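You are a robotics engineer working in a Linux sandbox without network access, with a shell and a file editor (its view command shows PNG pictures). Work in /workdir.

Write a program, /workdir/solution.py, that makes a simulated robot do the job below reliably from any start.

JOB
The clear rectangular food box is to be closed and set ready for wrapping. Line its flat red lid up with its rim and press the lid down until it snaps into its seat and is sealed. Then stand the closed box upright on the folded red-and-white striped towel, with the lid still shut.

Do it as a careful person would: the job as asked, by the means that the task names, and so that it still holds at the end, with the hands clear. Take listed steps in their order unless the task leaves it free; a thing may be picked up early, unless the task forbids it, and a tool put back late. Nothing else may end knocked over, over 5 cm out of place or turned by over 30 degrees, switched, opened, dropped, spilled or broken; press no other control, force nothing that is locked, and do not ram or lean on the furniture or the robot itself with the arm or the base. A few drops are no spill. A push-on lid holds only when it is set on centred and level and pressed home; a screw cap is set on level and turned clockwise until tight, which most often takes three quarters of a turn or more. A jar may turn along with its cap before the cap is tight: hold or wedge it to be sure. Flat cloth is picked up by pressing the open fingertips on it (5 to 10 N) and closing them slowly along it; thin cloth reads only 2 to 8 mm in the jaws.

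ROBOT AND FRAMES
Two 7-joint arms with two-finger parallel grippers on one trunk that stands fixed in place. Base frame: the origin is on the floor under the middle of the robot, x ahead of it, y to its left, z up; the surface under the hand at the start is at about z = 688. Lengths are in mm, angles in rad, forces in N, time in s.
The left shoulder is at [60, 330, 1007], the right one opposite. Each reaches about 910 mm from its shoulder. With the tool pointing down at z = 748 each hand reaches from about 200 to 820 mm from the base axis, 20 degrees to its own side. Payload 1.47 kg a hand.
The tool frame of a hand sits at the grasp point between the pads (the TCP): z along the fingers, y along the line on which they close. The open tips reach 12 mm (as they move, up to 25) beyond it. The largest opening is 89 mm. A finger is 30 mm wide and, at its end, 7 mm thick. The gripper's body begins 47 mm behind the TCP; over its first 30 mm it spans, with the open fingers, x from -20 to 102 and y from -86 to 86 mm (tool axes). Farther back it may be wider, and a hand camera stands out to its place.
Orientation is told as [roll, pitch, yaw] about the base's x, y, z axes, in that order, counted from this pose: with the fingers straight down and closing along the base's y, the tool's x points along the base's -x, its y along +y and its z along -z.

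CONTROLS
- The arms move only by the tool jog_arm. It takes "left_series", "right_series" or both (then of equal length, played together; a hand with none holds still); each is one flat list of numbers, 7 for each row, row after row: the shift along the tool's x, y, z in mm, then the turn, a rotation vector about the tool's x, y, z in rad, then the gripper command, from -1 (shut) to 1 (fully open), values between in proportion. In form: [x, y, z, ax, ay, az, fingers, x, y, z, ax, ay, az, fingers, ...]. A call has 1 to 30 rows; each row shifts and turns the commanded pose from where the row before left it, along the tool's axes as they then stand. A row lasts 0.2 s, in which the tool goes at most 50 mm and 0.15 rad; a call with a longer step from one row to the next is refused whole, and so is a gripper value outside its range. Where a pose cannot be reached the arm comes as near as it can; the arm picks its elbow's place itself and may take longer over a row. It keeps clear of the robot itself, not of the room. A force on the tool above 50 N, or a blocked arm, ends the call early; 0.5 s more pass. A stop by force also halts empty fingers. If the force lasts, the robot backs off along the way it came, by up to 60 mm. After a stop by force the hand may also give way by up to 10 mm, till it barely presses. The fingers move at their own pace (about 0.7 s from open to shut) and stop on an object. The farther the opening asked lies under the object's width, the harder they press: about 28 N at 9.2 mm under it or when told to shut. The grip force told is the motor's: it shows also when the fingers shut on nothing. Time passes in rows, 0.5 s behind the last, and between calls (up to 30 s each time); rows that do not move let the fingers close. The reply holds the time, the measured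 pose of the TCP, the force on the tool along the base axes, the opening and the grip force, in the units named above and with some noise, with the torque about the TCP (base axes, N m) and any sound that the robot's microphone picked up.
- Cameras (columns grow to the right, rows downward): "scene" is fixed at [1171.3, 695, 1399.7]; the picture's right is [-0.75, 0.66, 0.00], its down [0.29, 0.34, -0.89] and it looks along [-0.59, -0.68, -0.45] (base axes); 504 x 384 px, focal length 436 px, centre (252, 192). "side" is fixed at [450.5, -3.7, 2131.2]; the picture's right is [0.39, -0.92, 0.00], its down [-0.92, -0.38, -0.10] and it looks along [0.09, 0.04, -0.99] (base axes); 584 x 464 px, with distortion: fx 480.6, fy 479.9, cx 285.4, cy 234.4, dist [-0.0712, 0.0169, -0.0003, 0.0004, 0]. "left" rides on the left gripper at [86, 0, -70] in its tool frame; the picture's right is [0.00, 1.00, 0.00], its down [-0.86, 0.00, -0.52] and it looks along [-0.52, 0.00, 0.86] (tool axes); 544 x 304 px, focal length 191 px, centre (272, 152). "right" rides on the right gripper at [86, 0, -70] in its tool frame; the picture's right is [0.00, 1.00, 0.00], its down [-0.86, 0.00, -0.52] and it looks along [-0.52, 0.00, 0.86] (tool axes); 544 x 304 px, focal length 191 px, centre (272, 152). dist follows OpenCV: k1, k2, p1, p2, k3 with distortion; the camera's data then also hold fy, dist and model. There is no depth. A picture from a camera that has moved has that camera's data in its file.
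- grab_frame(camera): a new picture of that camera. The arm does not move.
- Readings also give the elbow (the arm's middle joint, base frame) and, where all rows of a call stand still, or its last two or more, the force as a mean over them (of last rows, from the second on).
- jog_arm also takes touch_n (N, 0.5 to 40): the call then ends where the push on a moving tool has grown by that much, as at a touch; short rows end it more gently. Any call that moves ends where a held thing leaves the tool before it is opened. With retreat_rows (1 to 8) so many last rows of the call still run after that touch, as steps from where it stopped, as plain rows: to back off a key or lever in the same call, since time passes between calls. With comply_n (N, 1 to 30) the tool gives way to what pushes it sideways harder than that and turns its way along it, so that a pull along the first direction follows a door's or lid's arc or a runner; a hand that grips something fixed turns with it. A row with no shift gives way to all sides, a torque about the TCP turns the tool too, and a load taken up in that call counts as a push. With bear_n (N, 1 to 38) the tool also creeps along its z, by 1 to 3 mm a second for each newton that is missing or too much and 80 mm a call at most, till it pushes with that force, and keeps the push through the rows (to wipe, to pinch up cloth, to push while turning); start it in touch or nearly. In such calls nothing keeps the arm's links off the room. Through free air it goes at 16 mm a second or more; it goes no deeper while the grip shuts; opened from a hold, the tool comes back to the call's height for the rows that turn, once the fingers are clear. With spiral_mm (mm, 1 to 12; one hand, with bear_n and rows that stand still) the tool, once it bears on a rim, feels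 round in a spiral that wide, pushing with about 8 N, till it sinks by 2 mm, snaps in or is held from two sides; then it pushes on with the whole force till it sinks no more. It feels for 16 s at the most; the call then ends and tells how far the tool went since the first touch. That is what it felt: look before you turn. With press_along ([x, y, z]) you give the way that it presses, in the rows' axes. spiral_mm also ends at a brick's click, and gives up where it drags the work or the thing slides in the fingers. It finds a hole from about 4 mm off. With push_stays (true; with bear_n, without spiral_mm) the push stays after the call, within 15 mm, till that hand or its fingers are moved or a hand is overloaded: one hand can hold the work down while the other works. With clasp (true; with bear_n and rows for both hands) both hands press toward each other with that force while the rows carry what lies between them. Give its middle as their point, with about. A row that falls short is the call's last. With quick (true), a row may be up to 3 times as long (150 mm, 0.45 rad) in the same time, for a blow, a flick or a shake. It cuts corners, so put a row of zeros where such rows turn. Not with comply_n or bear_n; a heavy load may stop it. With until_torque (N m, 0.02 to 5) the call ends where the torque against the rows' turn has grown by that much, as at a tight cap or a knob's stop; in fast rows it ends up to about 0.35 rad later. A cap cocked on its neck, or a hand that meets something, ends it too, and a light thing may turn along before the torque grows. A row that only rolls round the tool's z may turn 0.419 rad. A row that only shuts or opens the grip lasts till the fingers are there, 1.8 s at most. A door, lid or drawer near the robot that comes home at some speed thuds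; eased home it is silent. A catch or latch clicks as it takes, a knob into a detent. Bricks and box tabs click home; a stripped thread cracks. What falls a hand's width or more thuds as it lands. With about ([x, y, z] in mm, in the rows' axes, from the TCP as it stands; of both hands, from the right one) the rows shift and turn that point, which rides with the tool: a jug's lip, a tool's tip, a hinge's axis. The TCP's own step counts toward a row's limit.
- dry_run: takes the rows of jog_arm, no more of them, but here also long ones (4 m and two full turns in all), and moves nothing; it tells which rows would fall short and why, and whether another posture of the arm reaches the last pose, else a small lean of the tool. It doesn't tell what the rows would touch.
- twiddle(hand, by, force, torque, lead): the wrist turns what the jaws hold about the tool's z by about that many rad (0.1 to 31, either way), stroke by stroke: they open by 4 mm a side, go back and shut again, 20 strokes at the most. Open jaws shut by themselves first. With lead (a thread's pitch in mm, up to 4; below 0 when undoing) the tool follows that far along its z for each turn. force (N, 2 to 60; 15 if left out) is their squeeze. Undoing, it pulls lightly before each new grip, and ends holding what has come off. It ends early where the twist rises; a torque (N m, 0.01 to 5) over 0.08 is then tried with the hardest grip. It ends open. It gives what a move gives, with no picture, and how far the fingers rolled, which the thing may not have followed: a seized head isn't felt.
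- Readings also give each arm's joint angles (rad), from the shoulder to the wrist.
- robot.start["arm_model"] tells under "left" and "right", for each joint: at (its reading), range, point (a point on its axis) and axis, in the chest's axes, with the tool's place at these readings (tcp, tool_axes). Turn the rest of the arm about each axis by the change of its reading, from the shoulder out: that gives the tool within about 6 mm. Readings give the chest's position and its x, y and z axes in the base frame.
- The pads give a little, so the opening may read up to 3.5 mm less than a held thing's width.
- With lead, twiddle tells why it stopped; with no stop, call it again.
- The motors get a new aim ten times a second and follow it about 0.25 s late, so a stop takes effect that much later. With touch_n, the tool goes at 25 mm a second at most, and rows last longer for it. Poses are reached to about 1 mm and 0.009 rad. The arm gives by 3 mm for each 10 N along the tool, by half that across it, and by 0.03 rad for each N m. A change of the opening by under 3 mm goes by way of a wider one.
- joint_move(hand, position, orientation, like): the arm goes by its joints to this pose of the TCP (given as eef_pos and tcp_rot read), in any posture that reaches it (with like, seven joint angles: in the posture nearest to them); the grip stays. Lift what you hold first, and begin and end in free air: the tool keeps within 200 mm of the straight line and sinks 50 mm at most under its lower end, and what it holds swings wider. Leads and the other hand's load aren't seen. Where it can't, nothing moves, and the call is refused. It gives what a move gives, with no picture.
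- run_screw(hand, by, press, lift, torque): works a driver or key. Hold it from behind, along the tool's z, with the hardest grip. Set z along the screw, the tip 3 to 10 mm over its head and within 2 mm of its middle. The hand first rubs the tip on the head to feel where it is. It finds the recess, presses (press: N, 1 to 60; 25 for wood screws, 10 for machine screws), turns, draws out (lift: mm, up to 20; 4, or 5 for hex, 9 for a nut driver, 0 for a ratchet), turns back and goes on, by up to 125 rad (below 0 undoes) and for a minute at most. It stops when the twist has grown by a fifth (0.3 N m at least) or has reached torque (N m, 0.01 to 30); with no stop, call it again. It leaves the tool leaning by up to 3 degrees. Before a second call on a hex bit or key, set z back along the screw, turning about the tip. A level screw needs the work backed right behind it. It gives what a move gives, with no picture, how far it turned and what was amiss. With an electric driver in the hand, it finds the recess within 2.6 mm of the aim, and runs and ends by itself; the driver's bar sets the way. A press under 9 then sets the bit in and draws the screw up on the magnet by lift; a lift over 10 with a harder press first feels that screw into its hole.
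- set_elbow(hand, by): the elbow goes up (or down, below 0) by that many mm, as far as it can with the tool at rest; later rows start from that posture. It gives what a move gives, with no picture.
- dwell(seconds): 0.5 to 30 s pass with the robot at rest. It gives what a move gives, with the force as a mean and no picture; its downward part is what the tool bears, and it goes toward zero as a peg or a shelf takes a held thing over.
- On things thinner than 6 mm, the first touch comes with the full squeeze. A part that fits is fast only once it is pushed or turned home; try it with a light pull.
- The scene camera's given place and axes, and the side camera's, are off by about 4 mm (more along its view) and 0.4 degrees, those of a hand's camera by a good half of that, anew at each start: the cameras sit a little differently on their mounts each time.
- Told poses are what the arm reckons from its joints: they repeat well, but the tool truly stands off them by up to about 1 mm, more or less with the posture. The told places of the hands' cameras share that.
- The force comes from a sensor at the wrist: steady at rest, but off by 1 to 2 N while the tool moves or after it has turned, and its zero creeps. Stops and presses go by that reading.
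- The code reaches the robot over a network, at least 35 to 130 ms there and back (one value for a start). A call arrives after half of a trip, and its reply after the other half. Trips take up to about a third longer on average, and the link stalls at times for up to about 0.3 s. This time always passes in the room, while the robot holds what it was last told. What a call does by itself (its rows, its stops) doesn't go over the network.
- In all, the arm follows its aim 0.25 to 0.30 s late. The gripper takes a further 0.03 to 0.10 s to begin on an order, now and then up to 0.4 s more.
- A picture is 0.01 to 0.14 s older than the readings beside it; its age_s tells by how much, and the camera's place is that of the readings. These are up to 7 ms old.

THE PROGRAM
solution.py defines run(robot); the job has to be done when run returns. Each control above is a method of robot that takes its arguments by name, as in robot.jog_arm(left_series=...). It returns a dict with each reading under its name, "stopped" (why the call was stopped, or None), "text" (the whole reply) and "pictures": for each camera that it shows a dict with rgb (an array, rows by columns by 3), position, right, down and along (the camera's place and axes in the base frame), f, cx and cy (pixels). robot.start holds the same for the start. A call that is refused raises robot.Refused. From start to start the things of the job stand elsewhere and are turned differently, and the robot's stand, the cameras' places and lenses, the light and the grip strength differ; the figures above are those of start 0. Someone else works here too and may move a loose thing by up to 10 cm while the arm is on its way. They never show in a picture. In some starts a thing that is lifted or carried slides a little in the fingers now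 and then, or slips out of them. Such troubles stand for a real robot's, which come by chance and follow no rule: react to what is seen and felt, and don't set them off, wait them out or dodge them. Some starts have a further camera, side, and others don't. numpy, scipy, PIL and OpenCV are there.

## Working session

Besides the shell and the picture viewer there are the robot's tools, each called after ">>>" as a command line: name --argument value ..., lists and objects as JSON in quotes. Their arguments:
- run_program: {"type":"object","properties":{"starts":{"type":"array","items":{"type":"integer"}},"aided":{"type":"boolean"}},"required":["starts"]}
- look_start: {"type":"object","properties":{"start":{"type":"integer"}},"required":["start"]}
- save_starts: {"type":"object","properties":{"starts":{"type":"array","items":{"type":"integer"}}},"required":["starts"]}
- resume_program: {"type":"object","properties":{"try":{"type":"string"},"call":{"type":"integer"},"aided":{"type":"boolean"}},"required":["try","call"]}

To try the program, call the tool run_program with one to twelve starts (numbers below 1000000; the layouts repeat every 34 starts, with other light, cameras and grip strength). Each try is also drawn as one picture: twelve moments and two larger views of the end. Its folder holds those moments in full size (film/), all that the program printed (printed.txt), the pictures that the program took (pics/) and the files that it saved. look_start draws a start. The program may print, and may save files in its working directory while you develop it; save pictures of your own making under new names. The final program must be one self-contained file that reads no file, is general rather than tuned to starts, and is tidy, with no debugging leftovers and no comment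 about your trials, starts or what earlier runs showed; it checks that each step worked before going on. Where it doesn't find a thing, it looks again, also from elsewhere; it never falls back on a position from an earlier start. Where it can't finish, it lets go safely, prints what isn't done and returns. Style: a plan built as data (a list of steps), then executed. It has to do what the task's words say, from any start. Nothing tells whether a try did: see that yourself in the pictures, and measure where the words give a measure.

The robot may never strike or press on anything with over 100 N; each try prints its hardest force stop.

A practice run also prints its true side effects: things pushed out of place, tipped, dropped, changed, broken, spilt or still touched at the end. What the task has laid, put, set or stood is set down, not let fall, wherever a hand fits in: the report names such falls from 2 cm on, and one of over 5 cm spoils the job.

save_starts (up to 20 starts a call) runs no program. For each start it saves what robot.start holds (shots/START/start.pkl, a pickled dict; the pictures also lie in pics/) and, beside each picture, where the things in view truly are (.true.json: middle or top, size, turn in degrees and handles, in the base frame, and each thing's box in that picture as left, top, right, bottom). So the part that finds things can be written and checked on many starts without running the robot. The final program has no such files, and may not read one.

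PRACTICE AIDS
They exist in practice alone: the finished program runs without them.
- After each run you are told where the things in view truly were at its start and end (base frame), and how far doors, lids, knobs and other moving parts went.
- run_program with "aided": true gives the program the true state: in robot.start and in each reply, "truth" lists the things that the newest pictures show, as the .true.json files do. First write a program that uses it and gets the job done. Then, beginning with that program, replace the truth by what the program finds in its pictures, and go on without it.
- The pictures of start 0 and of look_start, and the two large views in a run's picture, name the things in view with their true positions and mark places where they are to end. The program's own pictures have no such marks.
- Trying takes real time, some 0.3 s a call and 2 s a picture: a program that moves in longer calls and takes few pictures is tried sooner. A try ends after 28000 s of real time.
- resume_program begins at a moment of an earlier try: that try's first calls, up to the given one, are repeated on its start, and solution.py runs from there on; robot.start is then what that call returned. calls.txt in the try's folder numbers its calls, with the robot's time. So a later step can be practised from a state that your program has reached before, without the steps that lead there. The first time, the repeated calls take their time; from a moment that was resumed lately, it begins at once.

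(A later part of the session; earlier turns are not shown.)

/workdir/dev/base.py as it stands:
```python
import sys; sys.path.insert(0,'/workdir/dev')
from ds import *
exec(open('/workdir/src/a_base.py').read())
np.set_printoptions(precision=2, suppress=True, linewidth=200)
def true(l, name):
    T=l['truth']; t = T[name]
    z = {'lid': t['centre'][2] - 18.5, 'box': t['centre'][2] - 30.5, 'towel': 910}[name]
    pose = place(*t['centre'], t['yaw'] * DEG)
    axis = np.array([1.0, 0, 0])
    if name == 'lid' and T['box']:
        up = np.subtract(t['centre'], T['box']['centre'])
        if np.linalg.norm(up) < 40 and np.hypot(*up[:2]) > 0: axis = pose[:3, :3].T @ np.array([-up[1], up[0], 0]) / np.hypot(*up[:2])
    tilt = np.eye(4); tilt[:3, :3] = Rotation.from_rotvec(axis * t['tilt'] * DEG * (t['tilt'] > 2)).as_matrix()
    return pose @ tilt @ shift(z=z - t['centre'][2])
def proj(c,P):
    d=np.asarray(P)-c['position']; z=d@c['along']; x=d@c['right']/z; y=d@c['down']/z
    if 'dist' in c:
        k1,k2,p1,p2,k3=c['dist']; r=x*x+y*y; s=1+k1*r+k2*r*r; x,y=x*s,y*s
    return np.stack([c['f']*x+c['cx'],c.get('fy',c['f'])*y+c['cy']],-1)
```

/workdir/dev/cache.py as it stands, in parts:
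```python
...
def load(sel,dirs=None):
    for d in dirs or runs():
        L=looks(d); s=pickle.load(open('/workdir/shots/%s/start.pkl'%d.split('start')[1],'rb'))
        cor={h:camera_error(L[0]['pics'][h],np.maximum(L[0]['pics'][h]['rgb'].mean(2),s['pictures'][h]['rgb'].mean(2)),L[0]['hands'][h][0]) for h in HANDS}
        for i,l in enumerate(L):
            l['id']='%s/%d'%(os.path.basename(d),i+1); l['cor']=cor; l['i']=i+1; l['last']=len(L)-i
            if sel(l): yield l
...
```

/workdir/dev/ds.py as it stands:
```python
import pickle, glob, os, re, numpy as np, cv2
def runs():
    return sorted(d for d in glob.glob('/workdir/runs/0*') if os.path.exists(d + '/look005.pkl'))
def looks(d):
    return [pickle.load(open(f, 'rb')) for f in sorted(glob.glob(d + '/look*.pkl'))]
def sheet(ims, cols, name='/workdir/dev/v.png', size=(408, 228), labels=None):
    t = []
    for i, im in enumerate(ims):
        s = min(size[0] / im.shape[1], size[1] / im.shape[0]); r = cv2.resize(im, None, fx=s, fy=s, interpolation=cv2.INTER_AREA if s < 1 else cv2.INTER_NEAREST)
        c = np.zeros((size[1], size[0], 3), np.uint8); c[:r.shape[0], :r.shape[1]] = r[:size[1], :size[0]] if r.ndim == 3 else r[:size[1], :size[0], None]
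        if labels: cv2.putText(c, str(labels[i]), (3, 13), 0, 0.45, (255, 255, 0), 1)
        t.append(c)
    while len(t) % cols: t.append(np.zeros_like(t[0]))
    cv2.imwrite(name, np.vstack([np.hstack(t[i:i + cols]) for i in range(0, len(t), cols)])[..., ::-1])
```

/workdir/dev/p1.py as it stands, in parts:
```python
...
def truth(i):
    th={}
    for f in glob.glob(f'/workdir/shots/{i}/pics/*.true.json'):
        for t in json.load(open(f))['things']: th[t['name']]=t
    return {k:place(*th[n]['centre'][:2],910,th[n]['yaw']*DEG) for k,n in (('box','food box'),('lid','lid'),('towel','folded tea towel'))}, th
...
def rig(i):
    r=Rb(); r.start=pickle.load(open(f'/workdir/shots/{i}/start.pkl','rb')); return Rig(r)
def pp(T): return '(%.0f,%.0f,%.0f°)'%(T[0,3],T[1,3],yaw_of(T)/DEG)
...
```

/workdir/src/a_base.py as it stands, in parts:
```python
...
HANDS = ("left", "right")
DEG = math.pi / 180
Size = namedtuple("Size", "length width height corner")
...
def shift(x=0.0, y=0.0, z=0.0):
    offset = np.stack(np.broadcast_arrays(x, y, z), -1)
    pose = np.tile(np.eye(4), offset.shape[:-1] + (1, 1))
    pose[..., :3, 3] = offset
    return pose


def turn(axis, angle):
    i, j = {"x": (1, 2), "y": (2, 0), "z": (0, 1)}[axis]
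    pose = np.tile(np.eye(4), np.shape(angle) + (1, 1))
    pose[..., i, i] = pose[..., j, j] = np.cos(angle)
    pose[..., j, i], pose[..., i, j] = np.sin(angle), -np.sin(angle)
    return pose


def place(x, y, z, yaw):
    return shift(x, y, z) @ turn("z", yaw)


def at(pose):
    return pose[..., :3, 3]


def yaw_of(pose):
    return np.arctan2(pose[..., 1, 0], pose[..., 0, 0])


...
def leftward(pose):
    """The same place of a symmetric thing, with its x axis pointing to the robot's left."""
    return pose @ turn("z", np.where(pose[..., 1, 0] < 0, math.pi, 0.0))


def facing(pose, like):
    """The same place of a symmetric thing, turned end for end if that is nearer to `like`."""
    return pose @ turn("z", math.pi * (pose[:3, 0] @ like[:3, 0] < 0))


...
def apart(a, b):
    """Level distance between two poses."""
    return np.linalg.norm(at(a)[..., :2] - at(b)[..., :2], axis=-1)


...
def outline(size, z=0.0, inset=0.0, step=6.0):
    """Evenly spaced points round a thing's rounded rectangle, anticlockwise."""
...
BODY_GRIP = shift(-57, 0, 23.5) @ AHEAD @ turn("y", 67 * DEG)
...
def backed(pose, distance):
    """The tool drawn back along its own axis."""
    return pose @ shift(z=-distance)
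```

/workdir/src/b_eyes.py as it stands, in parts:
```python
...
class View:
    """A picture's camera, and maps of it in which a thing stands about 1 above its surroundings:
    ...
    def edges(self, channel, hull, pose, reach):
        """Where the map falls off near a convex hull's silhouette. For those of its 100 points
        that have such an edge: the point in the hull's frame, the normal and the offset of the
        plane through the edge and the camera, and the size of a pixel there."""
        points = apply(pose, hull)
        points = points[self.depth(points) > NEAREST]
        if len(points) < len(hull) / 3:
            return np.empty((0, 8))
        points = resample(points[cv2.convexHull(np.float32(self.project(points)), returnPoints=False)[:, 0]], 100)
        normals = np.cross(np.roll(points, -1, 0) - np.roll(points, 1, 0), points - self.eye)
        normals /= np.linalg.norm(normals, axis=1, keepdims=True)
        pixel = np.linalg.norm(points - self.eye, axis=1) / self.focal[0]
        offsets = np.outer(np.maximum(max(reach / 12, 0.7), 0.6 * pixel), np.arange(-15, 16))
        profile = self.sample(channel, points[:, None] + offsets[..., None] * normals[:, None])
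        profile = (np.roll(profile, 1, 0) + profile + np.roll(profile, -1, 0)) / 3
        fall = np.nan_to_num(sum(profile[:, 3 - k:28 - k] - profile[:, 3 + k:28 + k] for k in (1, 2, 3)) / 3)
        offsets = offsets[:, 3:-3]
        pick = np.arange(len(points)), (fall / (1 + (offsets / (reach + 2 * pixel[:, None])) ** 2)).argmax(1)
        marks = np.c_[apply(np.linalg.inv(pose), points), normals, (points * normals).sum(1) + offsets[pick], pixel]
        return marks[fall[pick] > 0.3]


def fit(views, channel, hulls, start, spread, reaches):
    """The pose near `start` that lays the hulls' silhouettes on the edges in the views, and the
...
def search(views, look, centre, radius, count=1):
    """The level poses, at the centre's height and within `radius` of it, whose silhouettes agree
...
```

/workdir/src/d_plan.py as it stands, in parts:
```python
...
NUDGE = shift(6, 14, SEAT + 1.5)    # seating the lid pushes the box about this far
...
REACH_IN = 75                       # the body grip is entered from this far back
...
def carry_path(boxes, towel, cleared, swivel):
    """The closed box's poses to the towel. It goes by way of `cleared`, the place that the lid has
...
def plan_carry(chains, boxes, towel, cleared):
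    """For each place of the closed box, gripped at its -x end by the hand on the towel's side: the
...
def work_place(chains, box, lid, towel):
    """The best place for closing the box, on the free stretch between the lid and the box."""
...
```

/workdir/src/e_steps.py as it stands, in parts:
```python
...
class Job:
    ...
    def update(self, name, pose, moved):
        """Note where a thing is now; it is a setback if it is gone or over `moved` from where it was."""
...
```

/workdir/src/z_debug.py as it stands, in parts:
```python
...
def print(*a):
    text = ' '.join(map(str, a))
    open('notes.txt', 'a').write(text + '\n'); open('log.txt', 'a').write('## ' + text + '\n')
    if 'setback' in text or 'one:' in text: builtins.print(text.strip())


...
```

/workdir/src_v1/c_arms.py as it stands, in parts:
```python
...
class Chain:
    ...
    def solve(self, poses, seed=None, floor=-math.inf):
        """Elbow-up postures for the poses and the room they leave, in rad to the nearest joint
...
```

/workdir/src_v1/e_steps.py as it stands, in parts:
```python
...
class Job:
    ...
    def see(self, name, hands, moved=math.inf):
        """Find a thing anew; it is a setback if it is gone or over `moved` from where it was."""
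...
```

View /workdir/runs/030_start45/film.png

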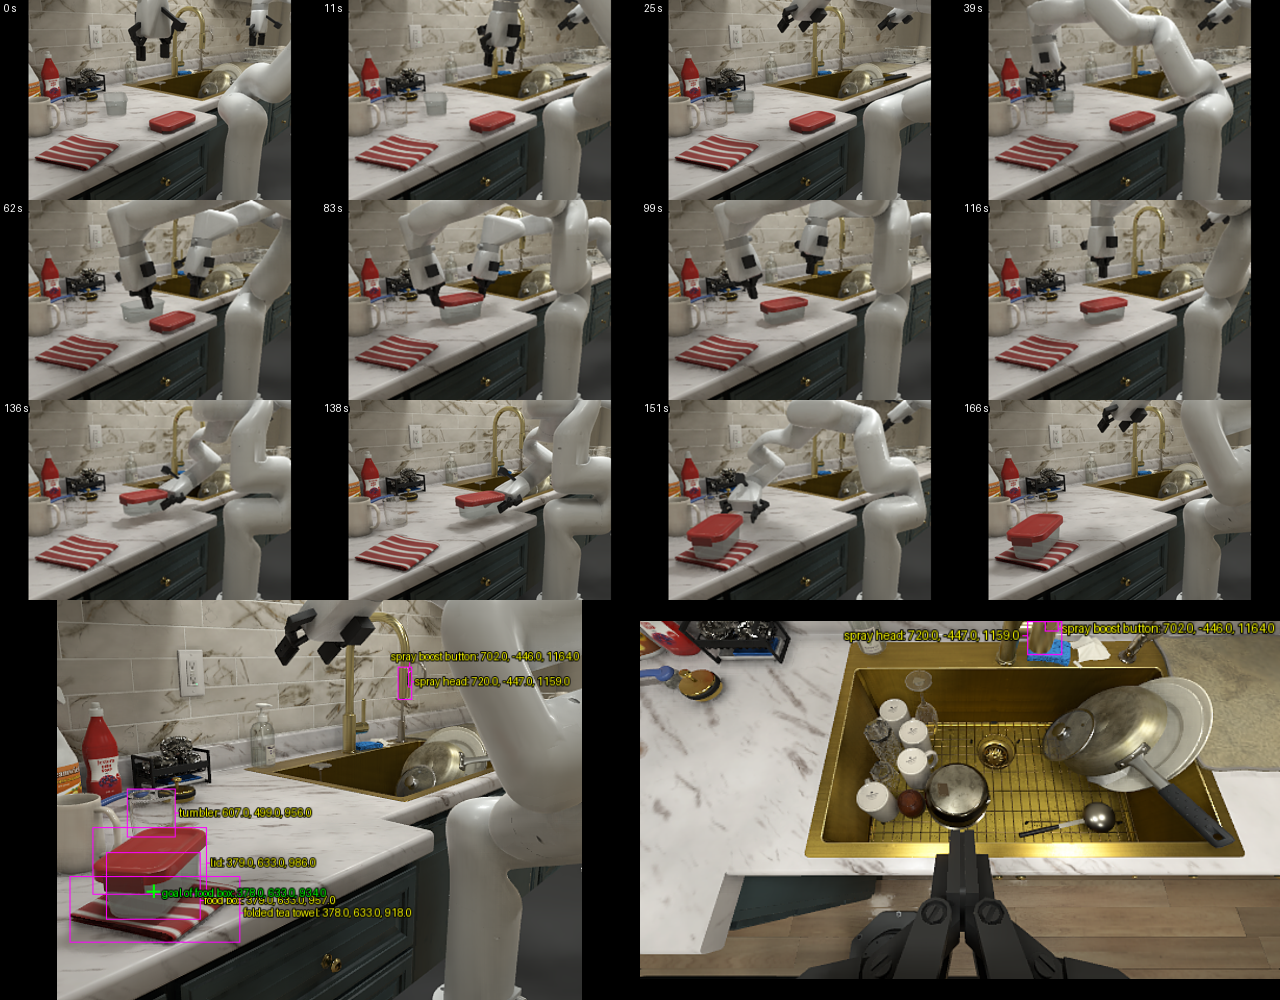

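```bash
cd /workdir; ls runs/030_start45/ runs/030_start45/film | head -80; awk '/pick up the closed box/,/clear the hands/' runs/030_start45/log.txt | grep -v "grab\|^##  *towel" | cut -c1-220
```

```text
runs/030_start45/:
calls.txt
film
film.png
log.txt
notes.txt
pics
printed.txt
see001.pkl
see002.pkl
see003.pkl
see004.pkl
see005.pkl
see006.pkl
see007.pkl
see008.pkl
see009.pkl
see010.pkl
see011.pkl
see012.pkl
see013.pkl
see014.pkl
see015.pkl
see016.pkl
see017.pkl
see018.pkl
see019.pkl
see020.pkl
see021.pkl
see022.pkl
see023.pkl
see024.pkl
see025.pkl
see026.pkl
see027.pkl
see028.pkl
see029.pkl
see030.pkl
see031.pkl
see032.pkl
see033.pkl
see034.pkl
see035.pkl
solution.py

runs/030_start45/film:
00_0s.png
01_11s.png
02_25s.png
03_39s.png
04_62s.png
05_83s.png
06_99s.png
07_116s.png
08_136s.png
09_138s.png
10_151s.png
11_166s.png
##  114.9 s  pick up the closed box
73 t=116.1 jog_arm take_box>park>rise>move {'left_series': 2}
      left  p [446.1, 324.2, 1089.7] r [0.0, 0.6, 179.3] F [0.6, -0.3, -0.2] T [0.04, 0.06, 0.0] w 0.0 g 20 q [-0.13, -0.32, 0.12, 2.01, 0.04, 1.44, -0.03]
      truth [('food b', [445.0, 324.0, 940.0], 79.0, 0), ('lid', [445.0, 324.0, 969.0], -101.0, 0)]
74 t=119.0 jog_arm take_box>park>travel>move {'left_series': 12}
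      left  p [389.8, 330.5, 1237.5] r [0.0, 49.7, -179.9] F [0.6, -1.0, 0.4] T [0.1, 0.11, 0.08] w 0.0 g 21 q [-0.09, -1.06, 0.04, 2.43, 0.1, 0.9, -0.08]
      truth [('food b', [445.0, 324.0, 940.0], 79.0, 0), ('lid', [445.0, 324.0, 969.0], -101.0, 0)]
##           look 20 ('left', 'right', 'scene', 'side') t 119.0 [0.0, 0.0] 
79 t=123.1 joint_move take_box>swing {'hand': 'left'}
      left  p [421.8, 199.5, 1092.6] r [0.1, 66.9, -101.0] F [-0.2, -2.1, 0.4] T [0.1, -0.04, -0.02] w 0.0 g 20 q [0.82, 0.07, 0.07, 1.9, -0.88, 1.97, 2.26]
      truth [('food b', [445.0, 324.0, 940.0], 79.0, 0), ('lid', [445.0, 324.0, 969.0], -101.0, 0)]
##           look 21 ('left',) t 123.1 [0.0, 0.0] 
##             lid   at [444.3 321.8 952.8] yaw 79.1 tilt 0.7 q [0.87]  ERR [-0.6 -2.   2.3] yaw 0.1 (tilt 0.0)
81 t=129.1 jog_arm take_box>feel {'left_series': 26, 'touch_n': 6}
      left  p [421.2, 199.4, 963.9] r [0.0, 67.0, -100.9] F [0.2, -0.1, 0.2] T [-0.02, 0.02, 0.03] w 88.8 g 0 q [0.87, 0.22, -0.01, 2.06, -0.82, 1.75, 2.49]
      truth [('food b', [445.0, 324.0, 940.0], 79.0, 0), ('lid', [445.0, 324.0, 969.0], -101.0, 0)]
##           look 22 ('left',) t 129.1 [88.8, 0.0] 
##             lid   at [444.3 322.  951.9] yaw 78.9 tilt 0.8 q [0.93]  ERR [-0.5 -2.   1.4] yaw -0.1 (tilt 0.0)
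83 t=130.2 jog_arm take_box>move {'left_series': 2}
      left  p [422.1, 209.0, 958.6] r [0.1, 66.9, -100.8] F [0.0, -0.3, 0.2] T [0.01, -0.01, 0.01] w 88.8 g 0 q [0.86, 0.21, -0.01, 2.09, -0.83, 1.72, 2.5]
      truth [('food b', [445.0, 324.0, 940.0], 79.0, 0), ('lid', [445.0, 324.0, 969.0], -101.0, 0)]
84 t=133.4 jog_arm take_box>feel {'left_series': 13, 'touch_n': 3}
      left  p [433.0, 264.9, 934.6] r [0.1, 66.9, -100.8] F [0.1, -0.2, 0.0] T [0.0, 0.01, 0.01] w 88.8 g 0 q [0.78, 0.16, -0.06, 2.24, -0.91, 1.59, 2.52]
      truth [('food b', [445.0, 324.0, 940.0], 79.0, 0), ('lid', [445.0, 324.0, 969.0], -101.0, 0)]
##           look 23 ('left',) t 133.4 [88.8, 0.0] 
##             lid   at [444.5 322.  951.6] yaw 79.0 tilt 1.0 q [0.98]  ERR [-0.1 -1.9  1.1] yaw -0.0 (tilt 0.0)
86 t=134.9 jog_arm take_box>fingers {'left_series': 2}
      left  p [432.9, 264.6, 934.6] r [-1.0, 67.2, -101.9] F [-0.3, 0.1, 0.3] T [-0.05, -0.02, -0.03] w 78.5 g 26 q [0.78, 0.17, -0.06, 2.24, -0.91, 1.6, 2.51]
      truth [('food b', [444.0, 324.0, 940.0], 79.0, 0), ('lid', [444.0, 324.0, 969.0], -101.0, 0)]
##           look 24 ('left',) t 134.9 [78.5, 0.0] 
##             lid   at [443.9 323.2 951.5] yaw 78.6 tilt 0.6 q [0.98]  ERR [ 0.  -0.7  1. ] yaw -0.4 (tilt 0.0)
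##  134.9 s  stand the box on the towel
88 t=136.1 jog_arm stand_box>move {'left_series': 2}
      left  p [432.9, 264.8, 965.3] r [-1.1, 67.1, -101.9] F [0.3, 0.1, -1.1] T [-0.07, 0.03, 0.01] w 78.5 g 26 q [0.79, 0.1, -0.06, 2.22, -0.91, 1.65, 2.45]
      truth [('food b', [444.0, 324.0, 971.0], 79.0, 0), ('lid', [444.0, 324.0, 1000.0], -101.0, 0)]
##           look 25 ('left',) t 136.1 [78.5, 0.0] 
##             lid   at [444.  323.1 982.3] yaw 78.7 tilt 0.5 q [0.9]  ERR [ 0.  -0.7  0.8] yaw -0.3 (tilt 0.0)
##           look 26 ('left', 'right', 'scene', 'side') t 136.1 [78.5, 0.0] 
94 t=138.0 jog_arm stand_box>move {'left_series': 3}
      left  p [364.8, 251.6, 965.3] r [-0.4, 67.4, -101.7] F [-0.1, 0.1, -0.8] T [-0.11, 0.02, -0.01] w 78.5 g 26 q [0.86, -0.01, 0.02, 2.35, -0.81, 1.72, 2.54]
      truth [('food b', [376.0, 311.0, 971.0], 79.0, 0), ('lid', [376.0, 311.0, 1000.0], -101.0, 0)]
##           look 27 ('left',) t 138.0 [78.5, 0.0] 
##             lid   at [376.  309.9 982.3] yaw 78.3 tilt 0.1 q [0.96]  ERR [-0.  -1.1  0.8] yaw -0.7 (tilt 0.0)
##           look 28 ('left', 'right', 'scene', 'side') t 138.0 [78.5, 0.0] 
100 t=140.5 jog_arm stand_box>move {'left_series': 6}
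      left  p [390.4, 412.4, 966.2] r [-0.3, 67.1, -78.7] F [0.1, -0.2, -0.2] T [-0.16, -0.05, -0.02] w 78.5 g 25 q [0.58, -0.01, -0.21, 2.35, -0.89, 1.66, 2.49]
      truth [('food b', [378.0, 472.0, 972.0], 102.0, 0), ('lid', [378.0, 472.0, 1001.0], -79.0, 0)]
##           look 29 ('left',) t 140.5 [78.5, 0.0] 
##             lid   at [377.9 470.6 983.1] yaw 101.0 tilt 0.7 q [0.97]  ERR [-0.2 -1.2  0.6] yaw -0.0 (tilt 0.0)
##           look 30 ('left', 'right', 'scene', 'side') t 140.5 [78.5, 0.0] 
106 t=142.9 jog_arm stand_box>move {'left_series': 6}
      left  p [414.3, 583.2, 966.1] r [-1.0, 67.1, -56.7] F [0.2, -1.4, -0.9] T [0.01, -0.06, -0.11] w 78.0 g 26 q [0.28, 0.26, -0.45, 2.05, -0.9, 1.56, 2.34]
      truth [('food b', [380.0, 633.0, 970.0], 124.0, 3), ('lid', [379.0, 635.0, 999.0], -56.0, 3)]
##           look 31 ('left',) t 142.9 [78.0, 0.0] 
##             lid   at [380.  632.7 981.2] yaw 123.6 tilt 3.4 q [0.91]  ERR [ 0.5 -1.3  0.7] yaw -0.4 (tilt 3.0)
##           look 32 ('left', 'right', 'scene', 'side') t 142.9 [78.0, 0.0] 
112 t=146.6 jog_arm stand_box>lower_box>feel {'left_series': 20, 'touch_n': 8}
      left  p [413.6, 583.0, 950.1] r [-0.5, 67.6, -56.4] F [0.0, -0.2, 0.4] T [0.01, 0.03, -0.04] w 78.0 g 24 q [0.28, 0.3, -0.44, 2.06, -0.89, 1.53, 2.38]
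      truth [('food b', [379.0, 633.0, 957.0], 124.0, 0), ('lid', [379.0, 633.0, 986.0], -56.0, 0)]
      | stopped in row 12 (left hand): the force on the tool changed by as much as was asked; the commanded pose now lies on the row's line, as far along as the tool got
113 t=147.8 jog_arm stand_box>lower_box>fingers {'left_series': 2}
      left  p [413.0, 583.5, 950.1] r [-0.4, 67.1, -56.2] F [-0.2, -0.3, -0.1] T [0.02, -0.01, -0.04] w 88.8 g 0 q [0.28, 0.29, -0.44, 2.07, -0.89, 1.52, 2.37]
      truth [('food b', [379.0, 633.0, 957.0], 124.0, 0), ('lid', [379.0, 633.0, 986.0], -56.0, 0)]
114 t=149.7 jog_arm stand_box>lower_box>move {'left_series': 7}
      left  p [441.2, 541.5, 952.5] r [-0.3, 67.1, -56.2] F [-0.3, -0.1, 0.0] T [0.0, -0.01, -0.05] w 88.8 g 0 q [0.32, 0.35, -0.4, 1.96, -0.82, 1.6, 2.38]
      truth [('food b', [379.0, 633.0, 957.0], 124.0, 0), ('lid', [379.0, 633.0, 986.0], -56.0, 0)]
115 t=150.9 jog_arm stand_box>lower_box>move {'left_series': 3}
      left  p [459.6, 511.9, 964.1] r [-0.4, 67.0, -56.1] F [-0.6, 0.3, 0.3] T [-0.06, -0.02, 0.06] w 88.8 g 0 q [0.36, 0.39, -0.38, 1.87, -0.77, 1.68, 2.36]
      truth [('food b', [379.0, 633.0, 957.0], 124.0, 0), ('lid', [379.0, 633.0, 986.0], -56.0, 0)]
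##           look 33 ('left',) t 150.9 [88.8, 0.0] 
##             lid   at [380.2 630.8 968. ] yaw 123.7 tilt 1.1 q [0.98]  ERR [ 1.1 -1.9  0.5] yaw -0.3 (tilt 0.0)
##  150.9 s  clear the hands and check the result
```

```bash
cd /workdir/dev; cat > v1.py <<'EOF'
exec(open('/workdir/dev/base.py').read())
d=sys.argv[1]; cam=sys.argv[2].split(','); ims=[];lab=[]
for n in sys.argv[3:]:
    l=pickle.load(open('/workdir/runs/%s/see%03d.pkl'%(d,int(n)),'rb'))
    for c in cam:
        if c in l['pics']: ims.append(l['pics'][c]['rgb']); lab.append('%s %s t%.0f'%(n,c,l['clock']))
sheet(ims,min(3,len(ims)) if len(ims)!=4 else 2,size=(584,464) if 'side' in cam or 'scene' in cam else (544,304),labels=lab)
EOF
python v1.py 030_start45 side,scene 30 32 35
```

```text
(no output)
```

View /workdir/dev/v.png

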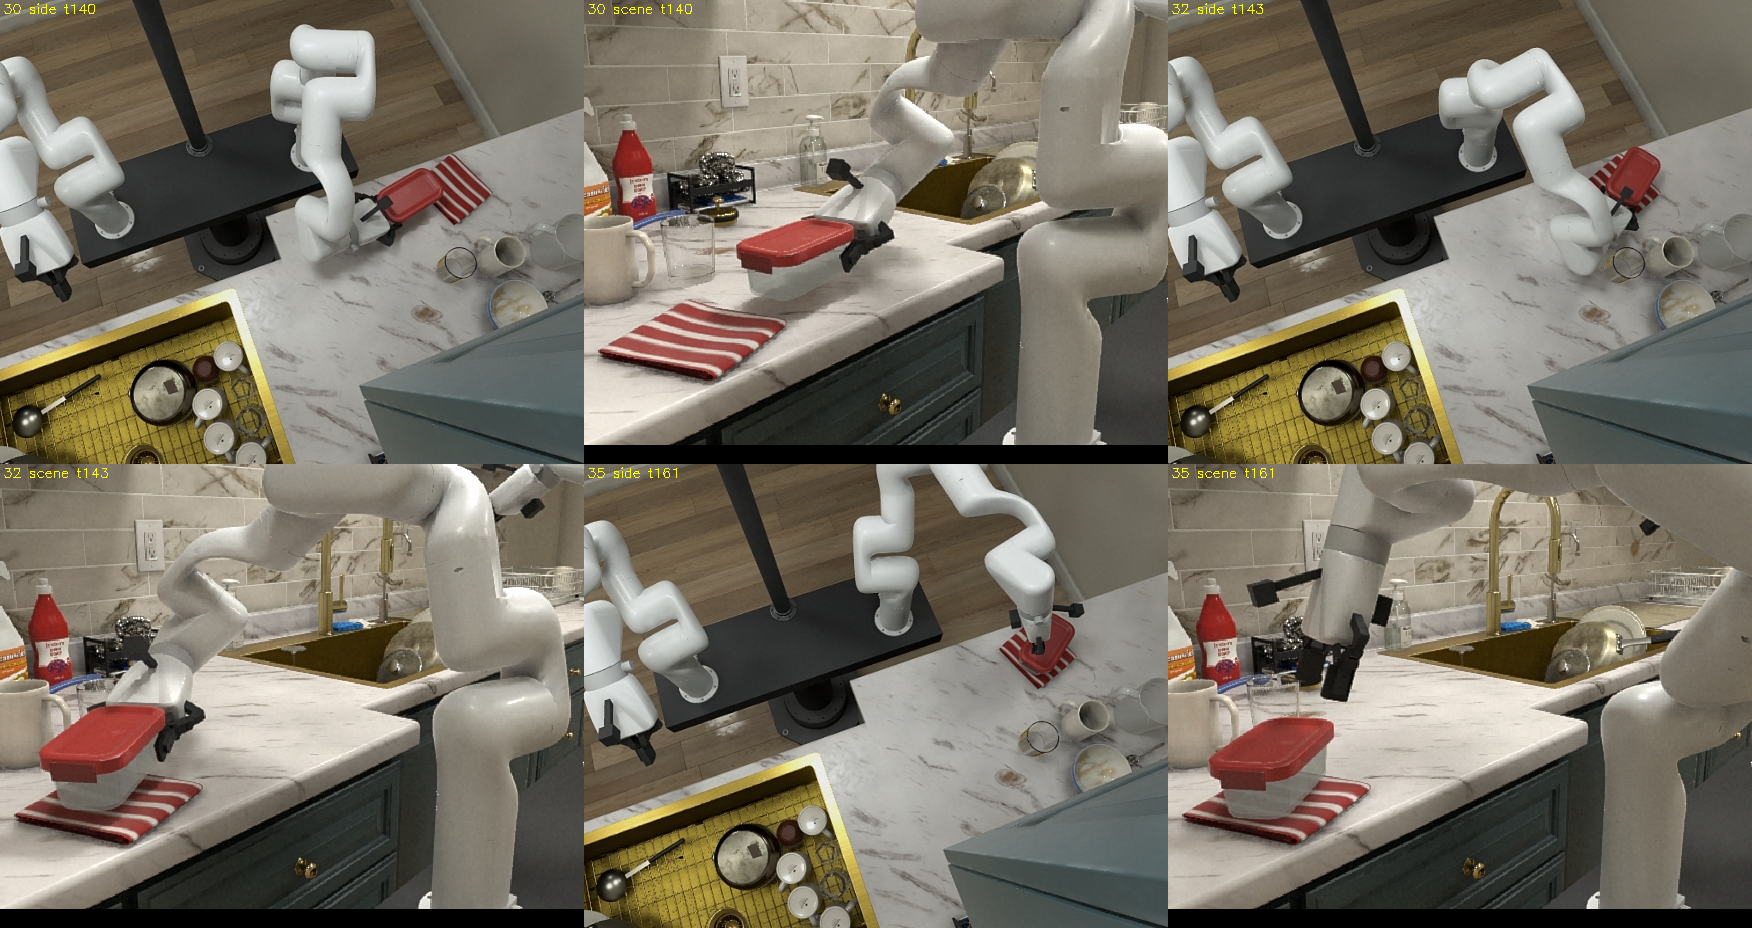

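```bash
cd /workdir/dev; cat > p2.py <<'EOF'
exec(open('/workdir/dev/p1.py').read().split("if __name__")[0])
for i in (3,4,11,0,13):
    g=rig(i); w,th=truth(i); ch=g.chains
    W=work_place(ch,w['box'],w['lid'],w['towel']); c=W.copy(); c[:2,3]=at(leftward(W)@NUDGE)[:2]
    L=facing(w['lid'],turn('z',math.pi/2)); tum=at(L@shift(215,-255))
    print(i,'W',pp(W),'towel',pp(w['towel']),'tumbler',tum[:2],'chosen',plan_carry(ch,c[None],w['towel'],w['lid'])[0]/DEG)
    for sw in range(-45,46,15):
        path=[c]+carry_path(c,w['towel'],w['lid'],sw*DEG)
        tools=[backed(c@BODY_GRIP,REACH_IN)]+[p@BODY_GRIP for p in path]; tools+=[backed(tools[-1],REACH_IN)]
        q=None; rooms=[]
        for t in tools:
            q,r=ch['left'].solve(t[None],q,920); rooms.append(r[0])
        goal=path[-1]; loc=np.linalg.solve(goal,np.r_[tum,1])[:2]
        print('   sw',sw,'yaw %.0f'%(yaw_of(goal)/DEG),np.round(rooms,2),'tumbler in box frame',loc.round(),'beyond %.0f'%(apart(goal@shift(-330),np.eye(4))-apart(goal,np.eye(4))),q.round(2))
print(ch['left'].low,ch['left'].high)
EOF
python p2.py
```

```text
3 W (448,349,90°) towel (384,552,67°) tumbler [585. 565.] chosen [30.]
   sw -45 yaw 45 [ 0.54  0.51  0.57  0.49 -0.07 -0.26 -0.28 -1.  ] tumbler in box frame [ 151. -133.] beyond -320 [[-1.01 -1.58  0.    3.18 -2.32 -0.35  2.27]]
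   sw -30 yaw 60 [ 0.54  0.51  0.57  0.49  0.05 -0.27 -0.27 -0.35] tumbler in box frame [ 112. -168.] beyond -328 [[ 0.4  -1.13  0.    3.15 -1.25  1.3   1.95]]
   sw -15 yaw 75 [ 0.54  0.51  0.57  0.49  0.17 -0.06 -0.07 -0.03] tumbler in box frame [  65. -191.] beyond -294 [[ 0.44 -0.56  0.    2.83 -1.15  1.44  2.28]]
   sw 0 yaw 90 [0.54 0.51 0.57 0.49 0.29 0.18 0.18 0.27] tumbler in box frame [  13. -201.] beyond -229 [[ 0.38 -0.21  0.    2.53 -1.02  1.55  2.4 ]]
   sw 15 yaw 105 [0.54 0.51 0.57 0.49 0.41 0.44 0.43 0.57] tumbler in box frame [ -39. -198.] beyond -148 [[ 0.29  0.06  0.    2.23 -0.9   1.68  2.44]]
   sw 30 yaw 120 [0.54 0.51 0.57 0.49 0.53 0.59 0.56 0.59] tumbler in box frame [ -89. -181.] beyond -62 [[ 0.19  0.29  0.    1.91 -0.8   1.83  2.47]]
   sw 45 yaw 135 [0.54 0.51 0.57 0.49 0.51 0.55 0.53 0.57] tumbler in box frame [-133. -151.] beyond 22 [[ 0.08  0.52  0.    1.58 -0.71  2.    2.48]]
4 W (442,275,90°) towel (365,595,153°) tumbler [585. 515.] chosen [30.]
   sw -45 yaw 45 [ 0.52  0.49  0.53  0.46 -0.08 -0.16 -0.19 -0.45] tumbler in box frame [  99. -212.] beyond -313 [[-0.91 -1.35  0.    3.1  -2.65 -0.25  2.62]]
   sw -30 yaw 60 [ 0.52  0.49  0.53  0.46  0.04 -0.27 -0.27 -0.5 ] tumbler in box frame [  41. -231.] beyond -330 [[ 0.03 -1.49  0.    3.3  -1.24  1.03  1.61]]
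   sw -15 yaw 75 [ 0.52  0.49  0.53  0.46  0.16 -0.13 -0.13 -0.15] tumbler in box frame [ -20. -233.] beyond -305 [[ 0.27 -0.73  0.    2.95 -1.24  1.34  2.18]]
   sw 0 yaw 90 [0.52 0.49 0.53 0.46 0.27 0.1  0.1  0.16] tumbler in box frame [ -80. -220.] beyond -247 [[ 0.26 -0.33  0.    2.64 -1.1   1.48  2.35]]
   sw 15 yaw 105 [0.52 0.49 0.53 0.46 0.39 0.35 0.34 0.46] tumbler in box frame [-134. -192.] beyond -170 [[ 0.2  -0.03  0.    2.34 -0.97  1.61  2.41]]
   sw 30 yaw 120 [0.52 0.49 0.53 0.46 0.5  0.61 0.59 0.61] tumbler in box frame [-179. -151.] beyond -84 [[ 0.11  0.22  0.    2.03 -0.86  1.75  2.44]]
   sw 45 yaw 135 [0.52 0.49 0.53 0.46 0.5  0.58 0.56 0.6 ] tumbler in box frame [-212.  -99.] beyond 1 [[ 0.01  0.45  0.    1.69 -0.76  1.92  2.46]]
11 W (459,312,80°) towel (378,633,109°) tumbler [585. 515.] chosen [45.]
   sw -45 yaw 35 [ 0.56  0.53  0.59  0.47 -0.28 -0.66 -0.62 -1.18] tumbler in box frame [ 102. -215.] beyond -281 [[-0.59 -1.18  0.    3.14 -4.23 -0.02  4.24]]
   sw -30 yaw 50 [ 0.56  0.53  0.59  0.47 -0.15 -0.08 -0.1  -0.27] tumbler in box frame [  43. -234.] beyond -322 [[-0.9  -1.13  0.    3.07 -2.4  -0.04  2.39]]
   sw -15 yaw 65 [ 0.56  0.53  0.59  0.47 -0.03 -0.13 -0.13 -0.32] tumbler in box frame [ -19. -237.] beyond -327 [[-0.2  -1.04  0.    3.12 -1.48  0.84  1.92]]
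   sw 0 yaw 80 [ 0.56  0.53  0.59  0.47  0.1   0.01  0.   -0.03] tumbler in box frame [ -80. -224.] beyond -293 [[ 0.08 -0.55  0.    2.83 -1.31  1.25  2.22]]
   sw 15 yaw 95 [0.56 0.53 0.59 0.47 0.22 0.23 0.22 0.27] tumbler in box frame [-136. -196.] beyond -229 [[ 0.11 -0.2   0.    2.53 -1.15  1.43  2.34]]
   sw 30 yaw 110 [0.56 0.53 0.59 0.47 0.34 0.48 0.48 0.59] tumbler in box frame [-182. -154.] beyond -150 [[ 0.07  0.08  0.    2.21 -1.    1.59  2.39]]
   sw 45 yaw 125 [0.56 0.53 0.59 0.47 0.46 0.65 0.63 0.65] tumbler in box frame [-215. -102.] beyond -64 [[-0.    0.33  0.    1.88 -0.88  1.76  2.4 ]]
0 W (636,-127,-80°) towel (832,224,-174°) tumbler [848.34 -49.28] chosen [15.]
   sw -45 yaw -125 [ 0.76  0.6   0.67  0.69  0.31 -1.   -1.   -1.  ] tumbler in box frame [214. 170.] beyond 273 [[-0.23  1.21  0.    0.46  0.75  2.16 -2.25]]
   sw -30 yaw -110 [ 0.76  0.6   0.67  0.69  0.65 -1.   -1.   -1.  ] tumbler in box frame [251. 109.] beyond 224 [[-0.31  1.49  0.    0.    1.09  2.02 -1.82]]
   sw -15 yaw -95 [ 0.76  0.6   0.67  0.69  0.82 -1.   -1.   -1.  ] tumbler in box frame [271.  40.] beyond 161 [[-0.33  1.37  0.    0.24  1.07  1.89 -1.8 ]]
   sw 0 yaw -80 [ 0.76  0.6   0.67  0.69  0.84 -1.   -1.   -1.  ] tumbler in box frame [272. -31.] beyond 88 [[-0.34  1.25  0.    0.44  1.15  1.66 -1.75]]
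   sw 15 yaw -65 [0.76 0.6  0.67 0.69 0.87 0.58 0.54 0.66] tumbler in box frame [ 255. -101.] beyond 6 [[-0.3   0.79  0.    1.21  1.25  1.29 -1.93]]
   sw 30 yaw -50 [0.76 0.6  0.67 0.69 0.73 0.67 0.63 0.76] tumbler in box frame [ 220. -163.] beyond -80 [[-0.22  0.5   0.    1.67  1.47  0.96 -2.04]]
   sw 45 yaw -35 [0.76 0.6  0.67 0.69 0.59 0.36 0.37 0.44] tumbler in box frame [ 170. -214.] beyond -164 [[-0.08  0.33  0.    1.91  1.8   0.64 -2.16]]
13 W (585,-178,-80°) towel (663,104,114°) tumbler [813.34 -84.28] chosen [15.]
   sw -45 yaw -125 [ 0.66  0.57  0.56  0.62  0.9  -1.   -1.   -1.  ] tumbler in box frame [ 68. 231.] beyond 260 [[-0.14  1.25  0.    0.4   0.99  2.13 -2.02]]
   sw -30 yaw -110 [ 0.66  0.57  0.56  0.62  0.88  0.21  0.22 -1.  ] tumbler in box frame [126. 206.] beyond 208 [[-0.18  1.1   0.    0.66  1.03  1.95 -1.99]]
   sw -15 yaw -95 [0.66 0.57 0.56 0.62 0.86 0.84 0.73 0.72] tumbler in box frame [174. 166.] beyond 145 [[-0.2   0.74  0.    1.27  1.08  1.64 -2.09]]
   sw 0 yaw -80 [0.66 0.57 0.56 0.62 0.75 0.9  0.77 0.89] tumbler in box frame [212. 115.] beyond 71 [[-0.19  0.42  0.    1.77  1.23  1.36 -2.16]]
   sw 15 yaw -65 [0.66 0.57 0.56 0.62 0.64 0.77 0.76 0.67] tumbler in box frame [234.  57.] beyond -10 [[-0.13  0.17  0.    2.13  1.45  1.08 -2.2 ]]
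   sw 30 yaw -50 [0.66 0.57 0.56 0.62 0.56 0.49 0.5  0.43] tumbler in box frame [241.  -6.] beyond -96 [[ 0.02 -0.03  0.    2.37  1.77  0.78 -2.26]]
   sw 45 yaw -35 [0.66 0.57 0.56 0.62 0.43 0.23 0.26 0.26] tumbler in box frame [231. -68.] beyond -181 [[ 0.24 -0.14  0.    2.45  2.28  0.46 -2.49]]
[-3.05 -2.02 -3.05  0.55 -3.05  0.2  -3.05] [3.05 2.06 3.05 2.8  3.05 3.11 3.05]
```

```bash
cd /workdir; grep -h "look 2 " runs/030*/notes.txt; python - <<'EOF'
import re,glob,numpy as np
rows={}
for f in sorted(glob.glob('/workdir/runs/0[23][90]_*/notes.txt')):
    if '020' in f: continue
    step=''
    for line in open(f):
        m=re.match(r'\s*[\d.]+ s  (.*)',line)
        if m: step=m.group(1)
        if 'look ' in line: lk=line.split()[1]
        m=re.search(r'(lid|box|towel)\s+at .* tilt ([\d.]+) q (\[.*?\]|[\d.]+)\s+ERR \[(.*?)\] yaw (\S+) \(tilt (\S+)\)',line)
        if m:
            e=np.array(m.group(4).split(),float); q=np.array(m.group(3).strip('[]').split(),float)
            rows.setdefault((step,m.group(1)),[]).append((np.hypot(*e[:2]),abs(e[2]),abs(float(m.group(5))),abs(float(m.group(2))-float(m.group(6))),q[0] if m.group(1)=='towel' else q.max(),f.split('/')[3]+'/'+lk))
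for k,v in rows.items():
    a=np.array([r[:5] for r in v]); print(k,len(v))
    print('     med',np.median(a,0).round(2),'max',a.max(0).round(1),'minq',a[:,4].min(), [v[i][5] for i in (a[:,0].argmax(),a[:,1].argmax(),a[:,3].argmax(),a[:,4].argmin())])
EOF
```

```text
          look 2 ('scene', 'side') t 5.5 [88.8, 88.8] 
          look 2 ('scene', 'side') t 5.4 [88.8, 88.8] 
          look 2 ('scene', 'side') t 5.5 [88.8, 88.8] 
          look 2 ('scene', 'side') t 5.4 [88.8, 88.8] 
          look 2 ('scene', 'side') t 5.5 [88.9, 88.9] 
          look 2 ('scene', 'side') t 5.4 [88.7, 88.7] 
          look 2 ('scene', 'side') t 5.5 [88.8, 88.8] 
          look 2 ('scene', 'side') t 5.4 [88.9, 88.9] 
          look 2 ('scene', 'side') t 5.5 [88.7, 88.7] 
          look 2 ('scene', 'side') t 5.4 [88.8, 88.8] 
          look 2 ('scene', 'side') t 5.4 [88.8, 88.8] 
          look 2 ('scene', 'side') t 5.5 [88.9, 88.9] 
('find the lid, the box and the towel', 'box') 23
     med [2.15 1.8  0.3  0.   1.77] max [5.1 4.9 0.9 0.  1.9] minq 1.45 ['030_start35/2', '029_start3/2', '029_start0/2', '029_start3/13']
('find the lid, the box and the towel', 'towel') 24
     med [5.1  1.7  1.95 0.   2.92] max [8.9 4.9 4.6 0.  3.4] minq 2.06 ['029_start3/2', '029_start3/2', '029_start0/2', '030_start37/2']
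('look at the lid from close by', 'lid') 24
     med [0.67 2.05 0.2  0.3  1.  ] max [3.  4.  0.7 3.4 1. ] minq 0.98 ['030_start46/3', '030_start43/14', '029_start3/22', '029_start3/3']
('slide the box to where both arms reach', 'box') 73
     med [0.78 1.5  0.3  0.   0.88] max [66.5  3.6  7.1  0.   1. ] minq 0.06 ['030_start41/6', '030_start43/15', '029_start0/4', '030_start41/6']
('pick up the lid', 'lid') 57
     med [0.85 0.7  0.2  0.8  1.  ] max [1.9 2.6 0.6 2.2 1. ] minq 0.87 ['029_start13/9', '030_start43/8', '030_start35/8', '029_start13/10']
('line the lid up with the rim', 'box') 19
     med [0.92 0.4  0.2  0.   1.05] max [1.4 2.2 0.6 0.  1.1] minq 0.52 ['030_start42/11', '030_start43/19', '029_start0/11', '030_start43/11']
('line the lid up with the rim', 'lid') 31
     med [0.85 0.5  0.2  0.4  0.92] max [1.9 1.1 0.7 1.2 1. ] minq 0.81 ['029_start13/11', '030_start43/20', '029_start13/11', '029_start3/27']
('press the lid home', 'lid') 30
     med [0.71 0.55 0.3  0.4  0.97] max [2.6 3.  0.7 0.8 1. ] minq 0.91 ['030_start39/14', '030_start43/22', '029_start3/29', '030_start37/19']
('pick up the closed box', 'towel') 16
     med [5.05 0.5  2.15 0.   3.06] max [9.5 2.4 4.6 0.  3.4] minq 2.19 ['030_start42/15', '030_start43/23', '029_start0/15', '030_start37/20']
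('pick up the closed box', 'lid') 64
     med [1.17 0.85 0.3  0.4  1.  ] max [2.9 5.2 0.9 2.6 1. ] minq 0.81 ['030_start42/16', '029_start13/16', '030_start37/21', '030_start37/21']
('stand the box on the towel', 'lid') 78
     med [1.09 0.7  0.3  0.4  0.99] max [3.8 5.9 3.8 8.1 1. ] minq 0.45 ['030_start42/22', '030_start42/22', '030_start42/22', '030_start42/22']
('stand the box on the towel', 'towel') 61
     med [5.1  0.5  2.2  0.   1.87] max [11.   2.4  6.   0.   2.6] minq 0.91 ['030_start43/29', '030_start43/29', '029_start0/21', '030_start45/32']
('clear the hands and check the result', 'lid') 15
     med [0.92 1.8  0.3  0.6  0.83] max [2.2 4.  0.7 3.2 0.9] minq 0.69 ['029_start13/29', '030_start46/29', '030_start46/29', '029_start13/29']
('clear the hands and check the result', 'towel') 15
     med [5.1  0.5  2.1  0.   1.31] max [11.   2.4  5.9  0.   1.5] minq 1.08 ['030_start43/38', '030_start43/38', '029_start0/30', '030_start38/30']
('find the lid, the box and the towel', 'lid') 17
     med [1.22 2.4  0.1  0.4  1.  ] max [4.9 5.1 0.4 2.3 1. ] minq 1.0 ['030_start35/13', '029_start3/21', '030_start35/13', '029_start13/2']
```

```bash
cd /workdir/dev; cat > see.py <<'EOF'
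exec(open('/workdir/dev/base.py').read()); SRC=open('/workdir/src/b_eyes.py').read(); exec(SRC)
def trace(*a): trace.last=a
def sees(pat='0[23][90]_*'):
    for d in sorted(glob.glob('/workdir/runs/'+pat)):
        if not os.path.exists(d+'/see001.pkl'): continue
        step=''; meta={}
        for line in open(d+'/notes.txt'):
            m=re.match(r'\s*[\d.]+ s  (.*)',line)
            if m: step=m.group(1)
            m=re.match(r'\s*look (\d+) ',line)
            if m: n=int(m.group(1)); meta[n]=[step,[]]
            m=re.match(r'\s*(lid|box|towel)\s+at',line)
            if m: meta[n][1].append(m.group(1))
        for n,(step,what) in meta.items():
            yield dict(id='%s/%d'%(os.path.basename(d),n),step=step,what=what,file=d+'/see%03d.pkl'%n)
def get(m):
    l=pickle.load(open(m['file'],'rb')); l.update(m); return l
def views(l,skip=()):
    return [View(p,1.2,l['hands'][c][0][:3,:3]@l['cor'][c]) if c in HANDS else View(p,4) for c,p in l['pics'].items() if c not in skip]
def err(pose,T,z):
    pose=facing(pose,T); e=np.linalg.inv(T@shift(z=z))@pose@shift(z=z)
    return np.r_[at(e),Rotation.from_matrix(e[:3,:3]).as_rotvec()/DEG]
EOF
cat > t12.py <<'EOF'
exec(open('/workdir/dev/see.py').read())
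M=[m for m in sees() if 'lid' in m['what'] and not m['step'].startswith('find')]
rng=np.random.default_rng(0)
L=[get(m) for i,m in enumerate(M) if m['step'].startswith(('look at','clear')) or i%3==0]
L=[l for l in L if l['truth']['lid']['tilt']<15]
for l in L: l['V']=views(l); l['T']=true(l,'lid'); l['s']=l['T']@place(*rng.uniform(-2,2,3),0.01); l['pics']=None
def ev(b,grow,top=0):
    exec(SRC.replace("+ offsets[pick], pixel]","+ offsets[pick] - %f * pixel, pixel]"%b),globals())
    H=np.vstack([outline(Size(168+2*grow,96.5+2*grow,0,29.5+grow),z,inset,4) for z,inset in ((8-grow,0),(24.5+top,0),(26.5+top,2),(27.5+top,7.5))]+[list(itertools.product((-84-grow,84+grow),(-19,19),[-grow]))])
    G={}
    for l in L:
        V=l['V']
        for v in V: v.__class__=View
        p,q=fit(V,'red',[H],l['s'],(99,99,40,.1,.1,1),(12,6,3))
        G.setdefault('far' if l['step'].startswith(('look at','clear')) else 'near',[]).append(np.r_[err(p,l['T'],18.5),q.max()])
    for k,e in G.items():
        e=np.array(e); print(b,grow,top,k,len(e),'mean dz %.2f'%e[:,2].mean(),'rms',np.sqrt((e**2).mean(0)),'max',np.abs(e).max(0)[:6],flush=True)
for a in ((0,0),(0.3,0),(0.5,-0.3),(0.5,-0.3,-0.3),(0.8,-0.5,-0.5),(0.8,-0.3,-0.5)): ev(*a)
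EOF
python t12.py
```

```text
0 0 0 far 39 mean dz 1.73 rms [0.83 0.66 2.21 0.53 0.83 0.33 0.93] max [2.77 1.43 3.91 1.88 2.8  0.65]
0 0 0 near 87 mean dz 0.46 rms [0.99 0.66 1.08 0.52 0.45 0.34 0.96] max [2.36 2.12 3.59 1.63 1.61 0.76]
0.3 0 0 far 39 mean dz 0.23 rms [0.87 0.62 1.24 0.57 0.8  0.33 0.93] max [2.91 1.54 4.04 1.67 2.32 0.74]
0.3 0 0 near 87 mean dz -0.27 rms [0.91 0.71 0.88 0.56 0.44 0.34 0.96] max [2.57 2.   2.14 1.25 1.37 0.86]
0.5 -0.3 0 far 39 mean dz 0.70 rms [0.82 0.65 1.39 0.49 0.82 0.33 0.93] max [2.58 1.59 3.73 1.38 2.71 0.62]
0.5 -0.3 0 near 87 mean dz -0.11 rms [0.99 0.65 0.85 0.51 0.48 0.32 0.96] max [2.25 2.07 2.25 1.39 1.73 0.87]
0.5 -0.3 -0.3 far 39 mean dz 0.93 rms [0.85 0.64 1.54 0.63 0.85 0.31 0.93] max [2.86 1.61 3.51 1.53 2.68 0.62]
0.5 -0.3 -0.3 near 87 mean dz 0.20 rms [0.99 0.66 0.88 0.56 0.49 0.33 0.96] max [2.36 2.14 2.66 1.48 1.6  0.83]
0.8 -0.5 -0.5 far 39 mean dz -0.09 rms [0.86 0.69 1.29 0.56 0.9  0.33 0.94] max [3.23 1.6  3.57 1.26 3.17 0.79]
0.8 -0.5 -0.5 near 87 mean dz -0.11 rms [1.11 0.71 0.91 0.52 0.47 0.33 0.96] max [3.4  2.19 2.25 1.2  1.2  0.89]
0.8 -0.3 -0.5 far 39 mean dz -0.68 rms [0.85 0.71 1.48 0.61 0.99 0.32 0.94] max [2.97 1.56 4.19 1.7  2.66 0.67]
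0.8 -0.3 -0.5 near 87 mean dz -0.39 rms [1.05 0.79 1.07 0.53 0.44 0.35 0.96] max [3.58 2.19 3.42 1.38 1.2  0.81]
```

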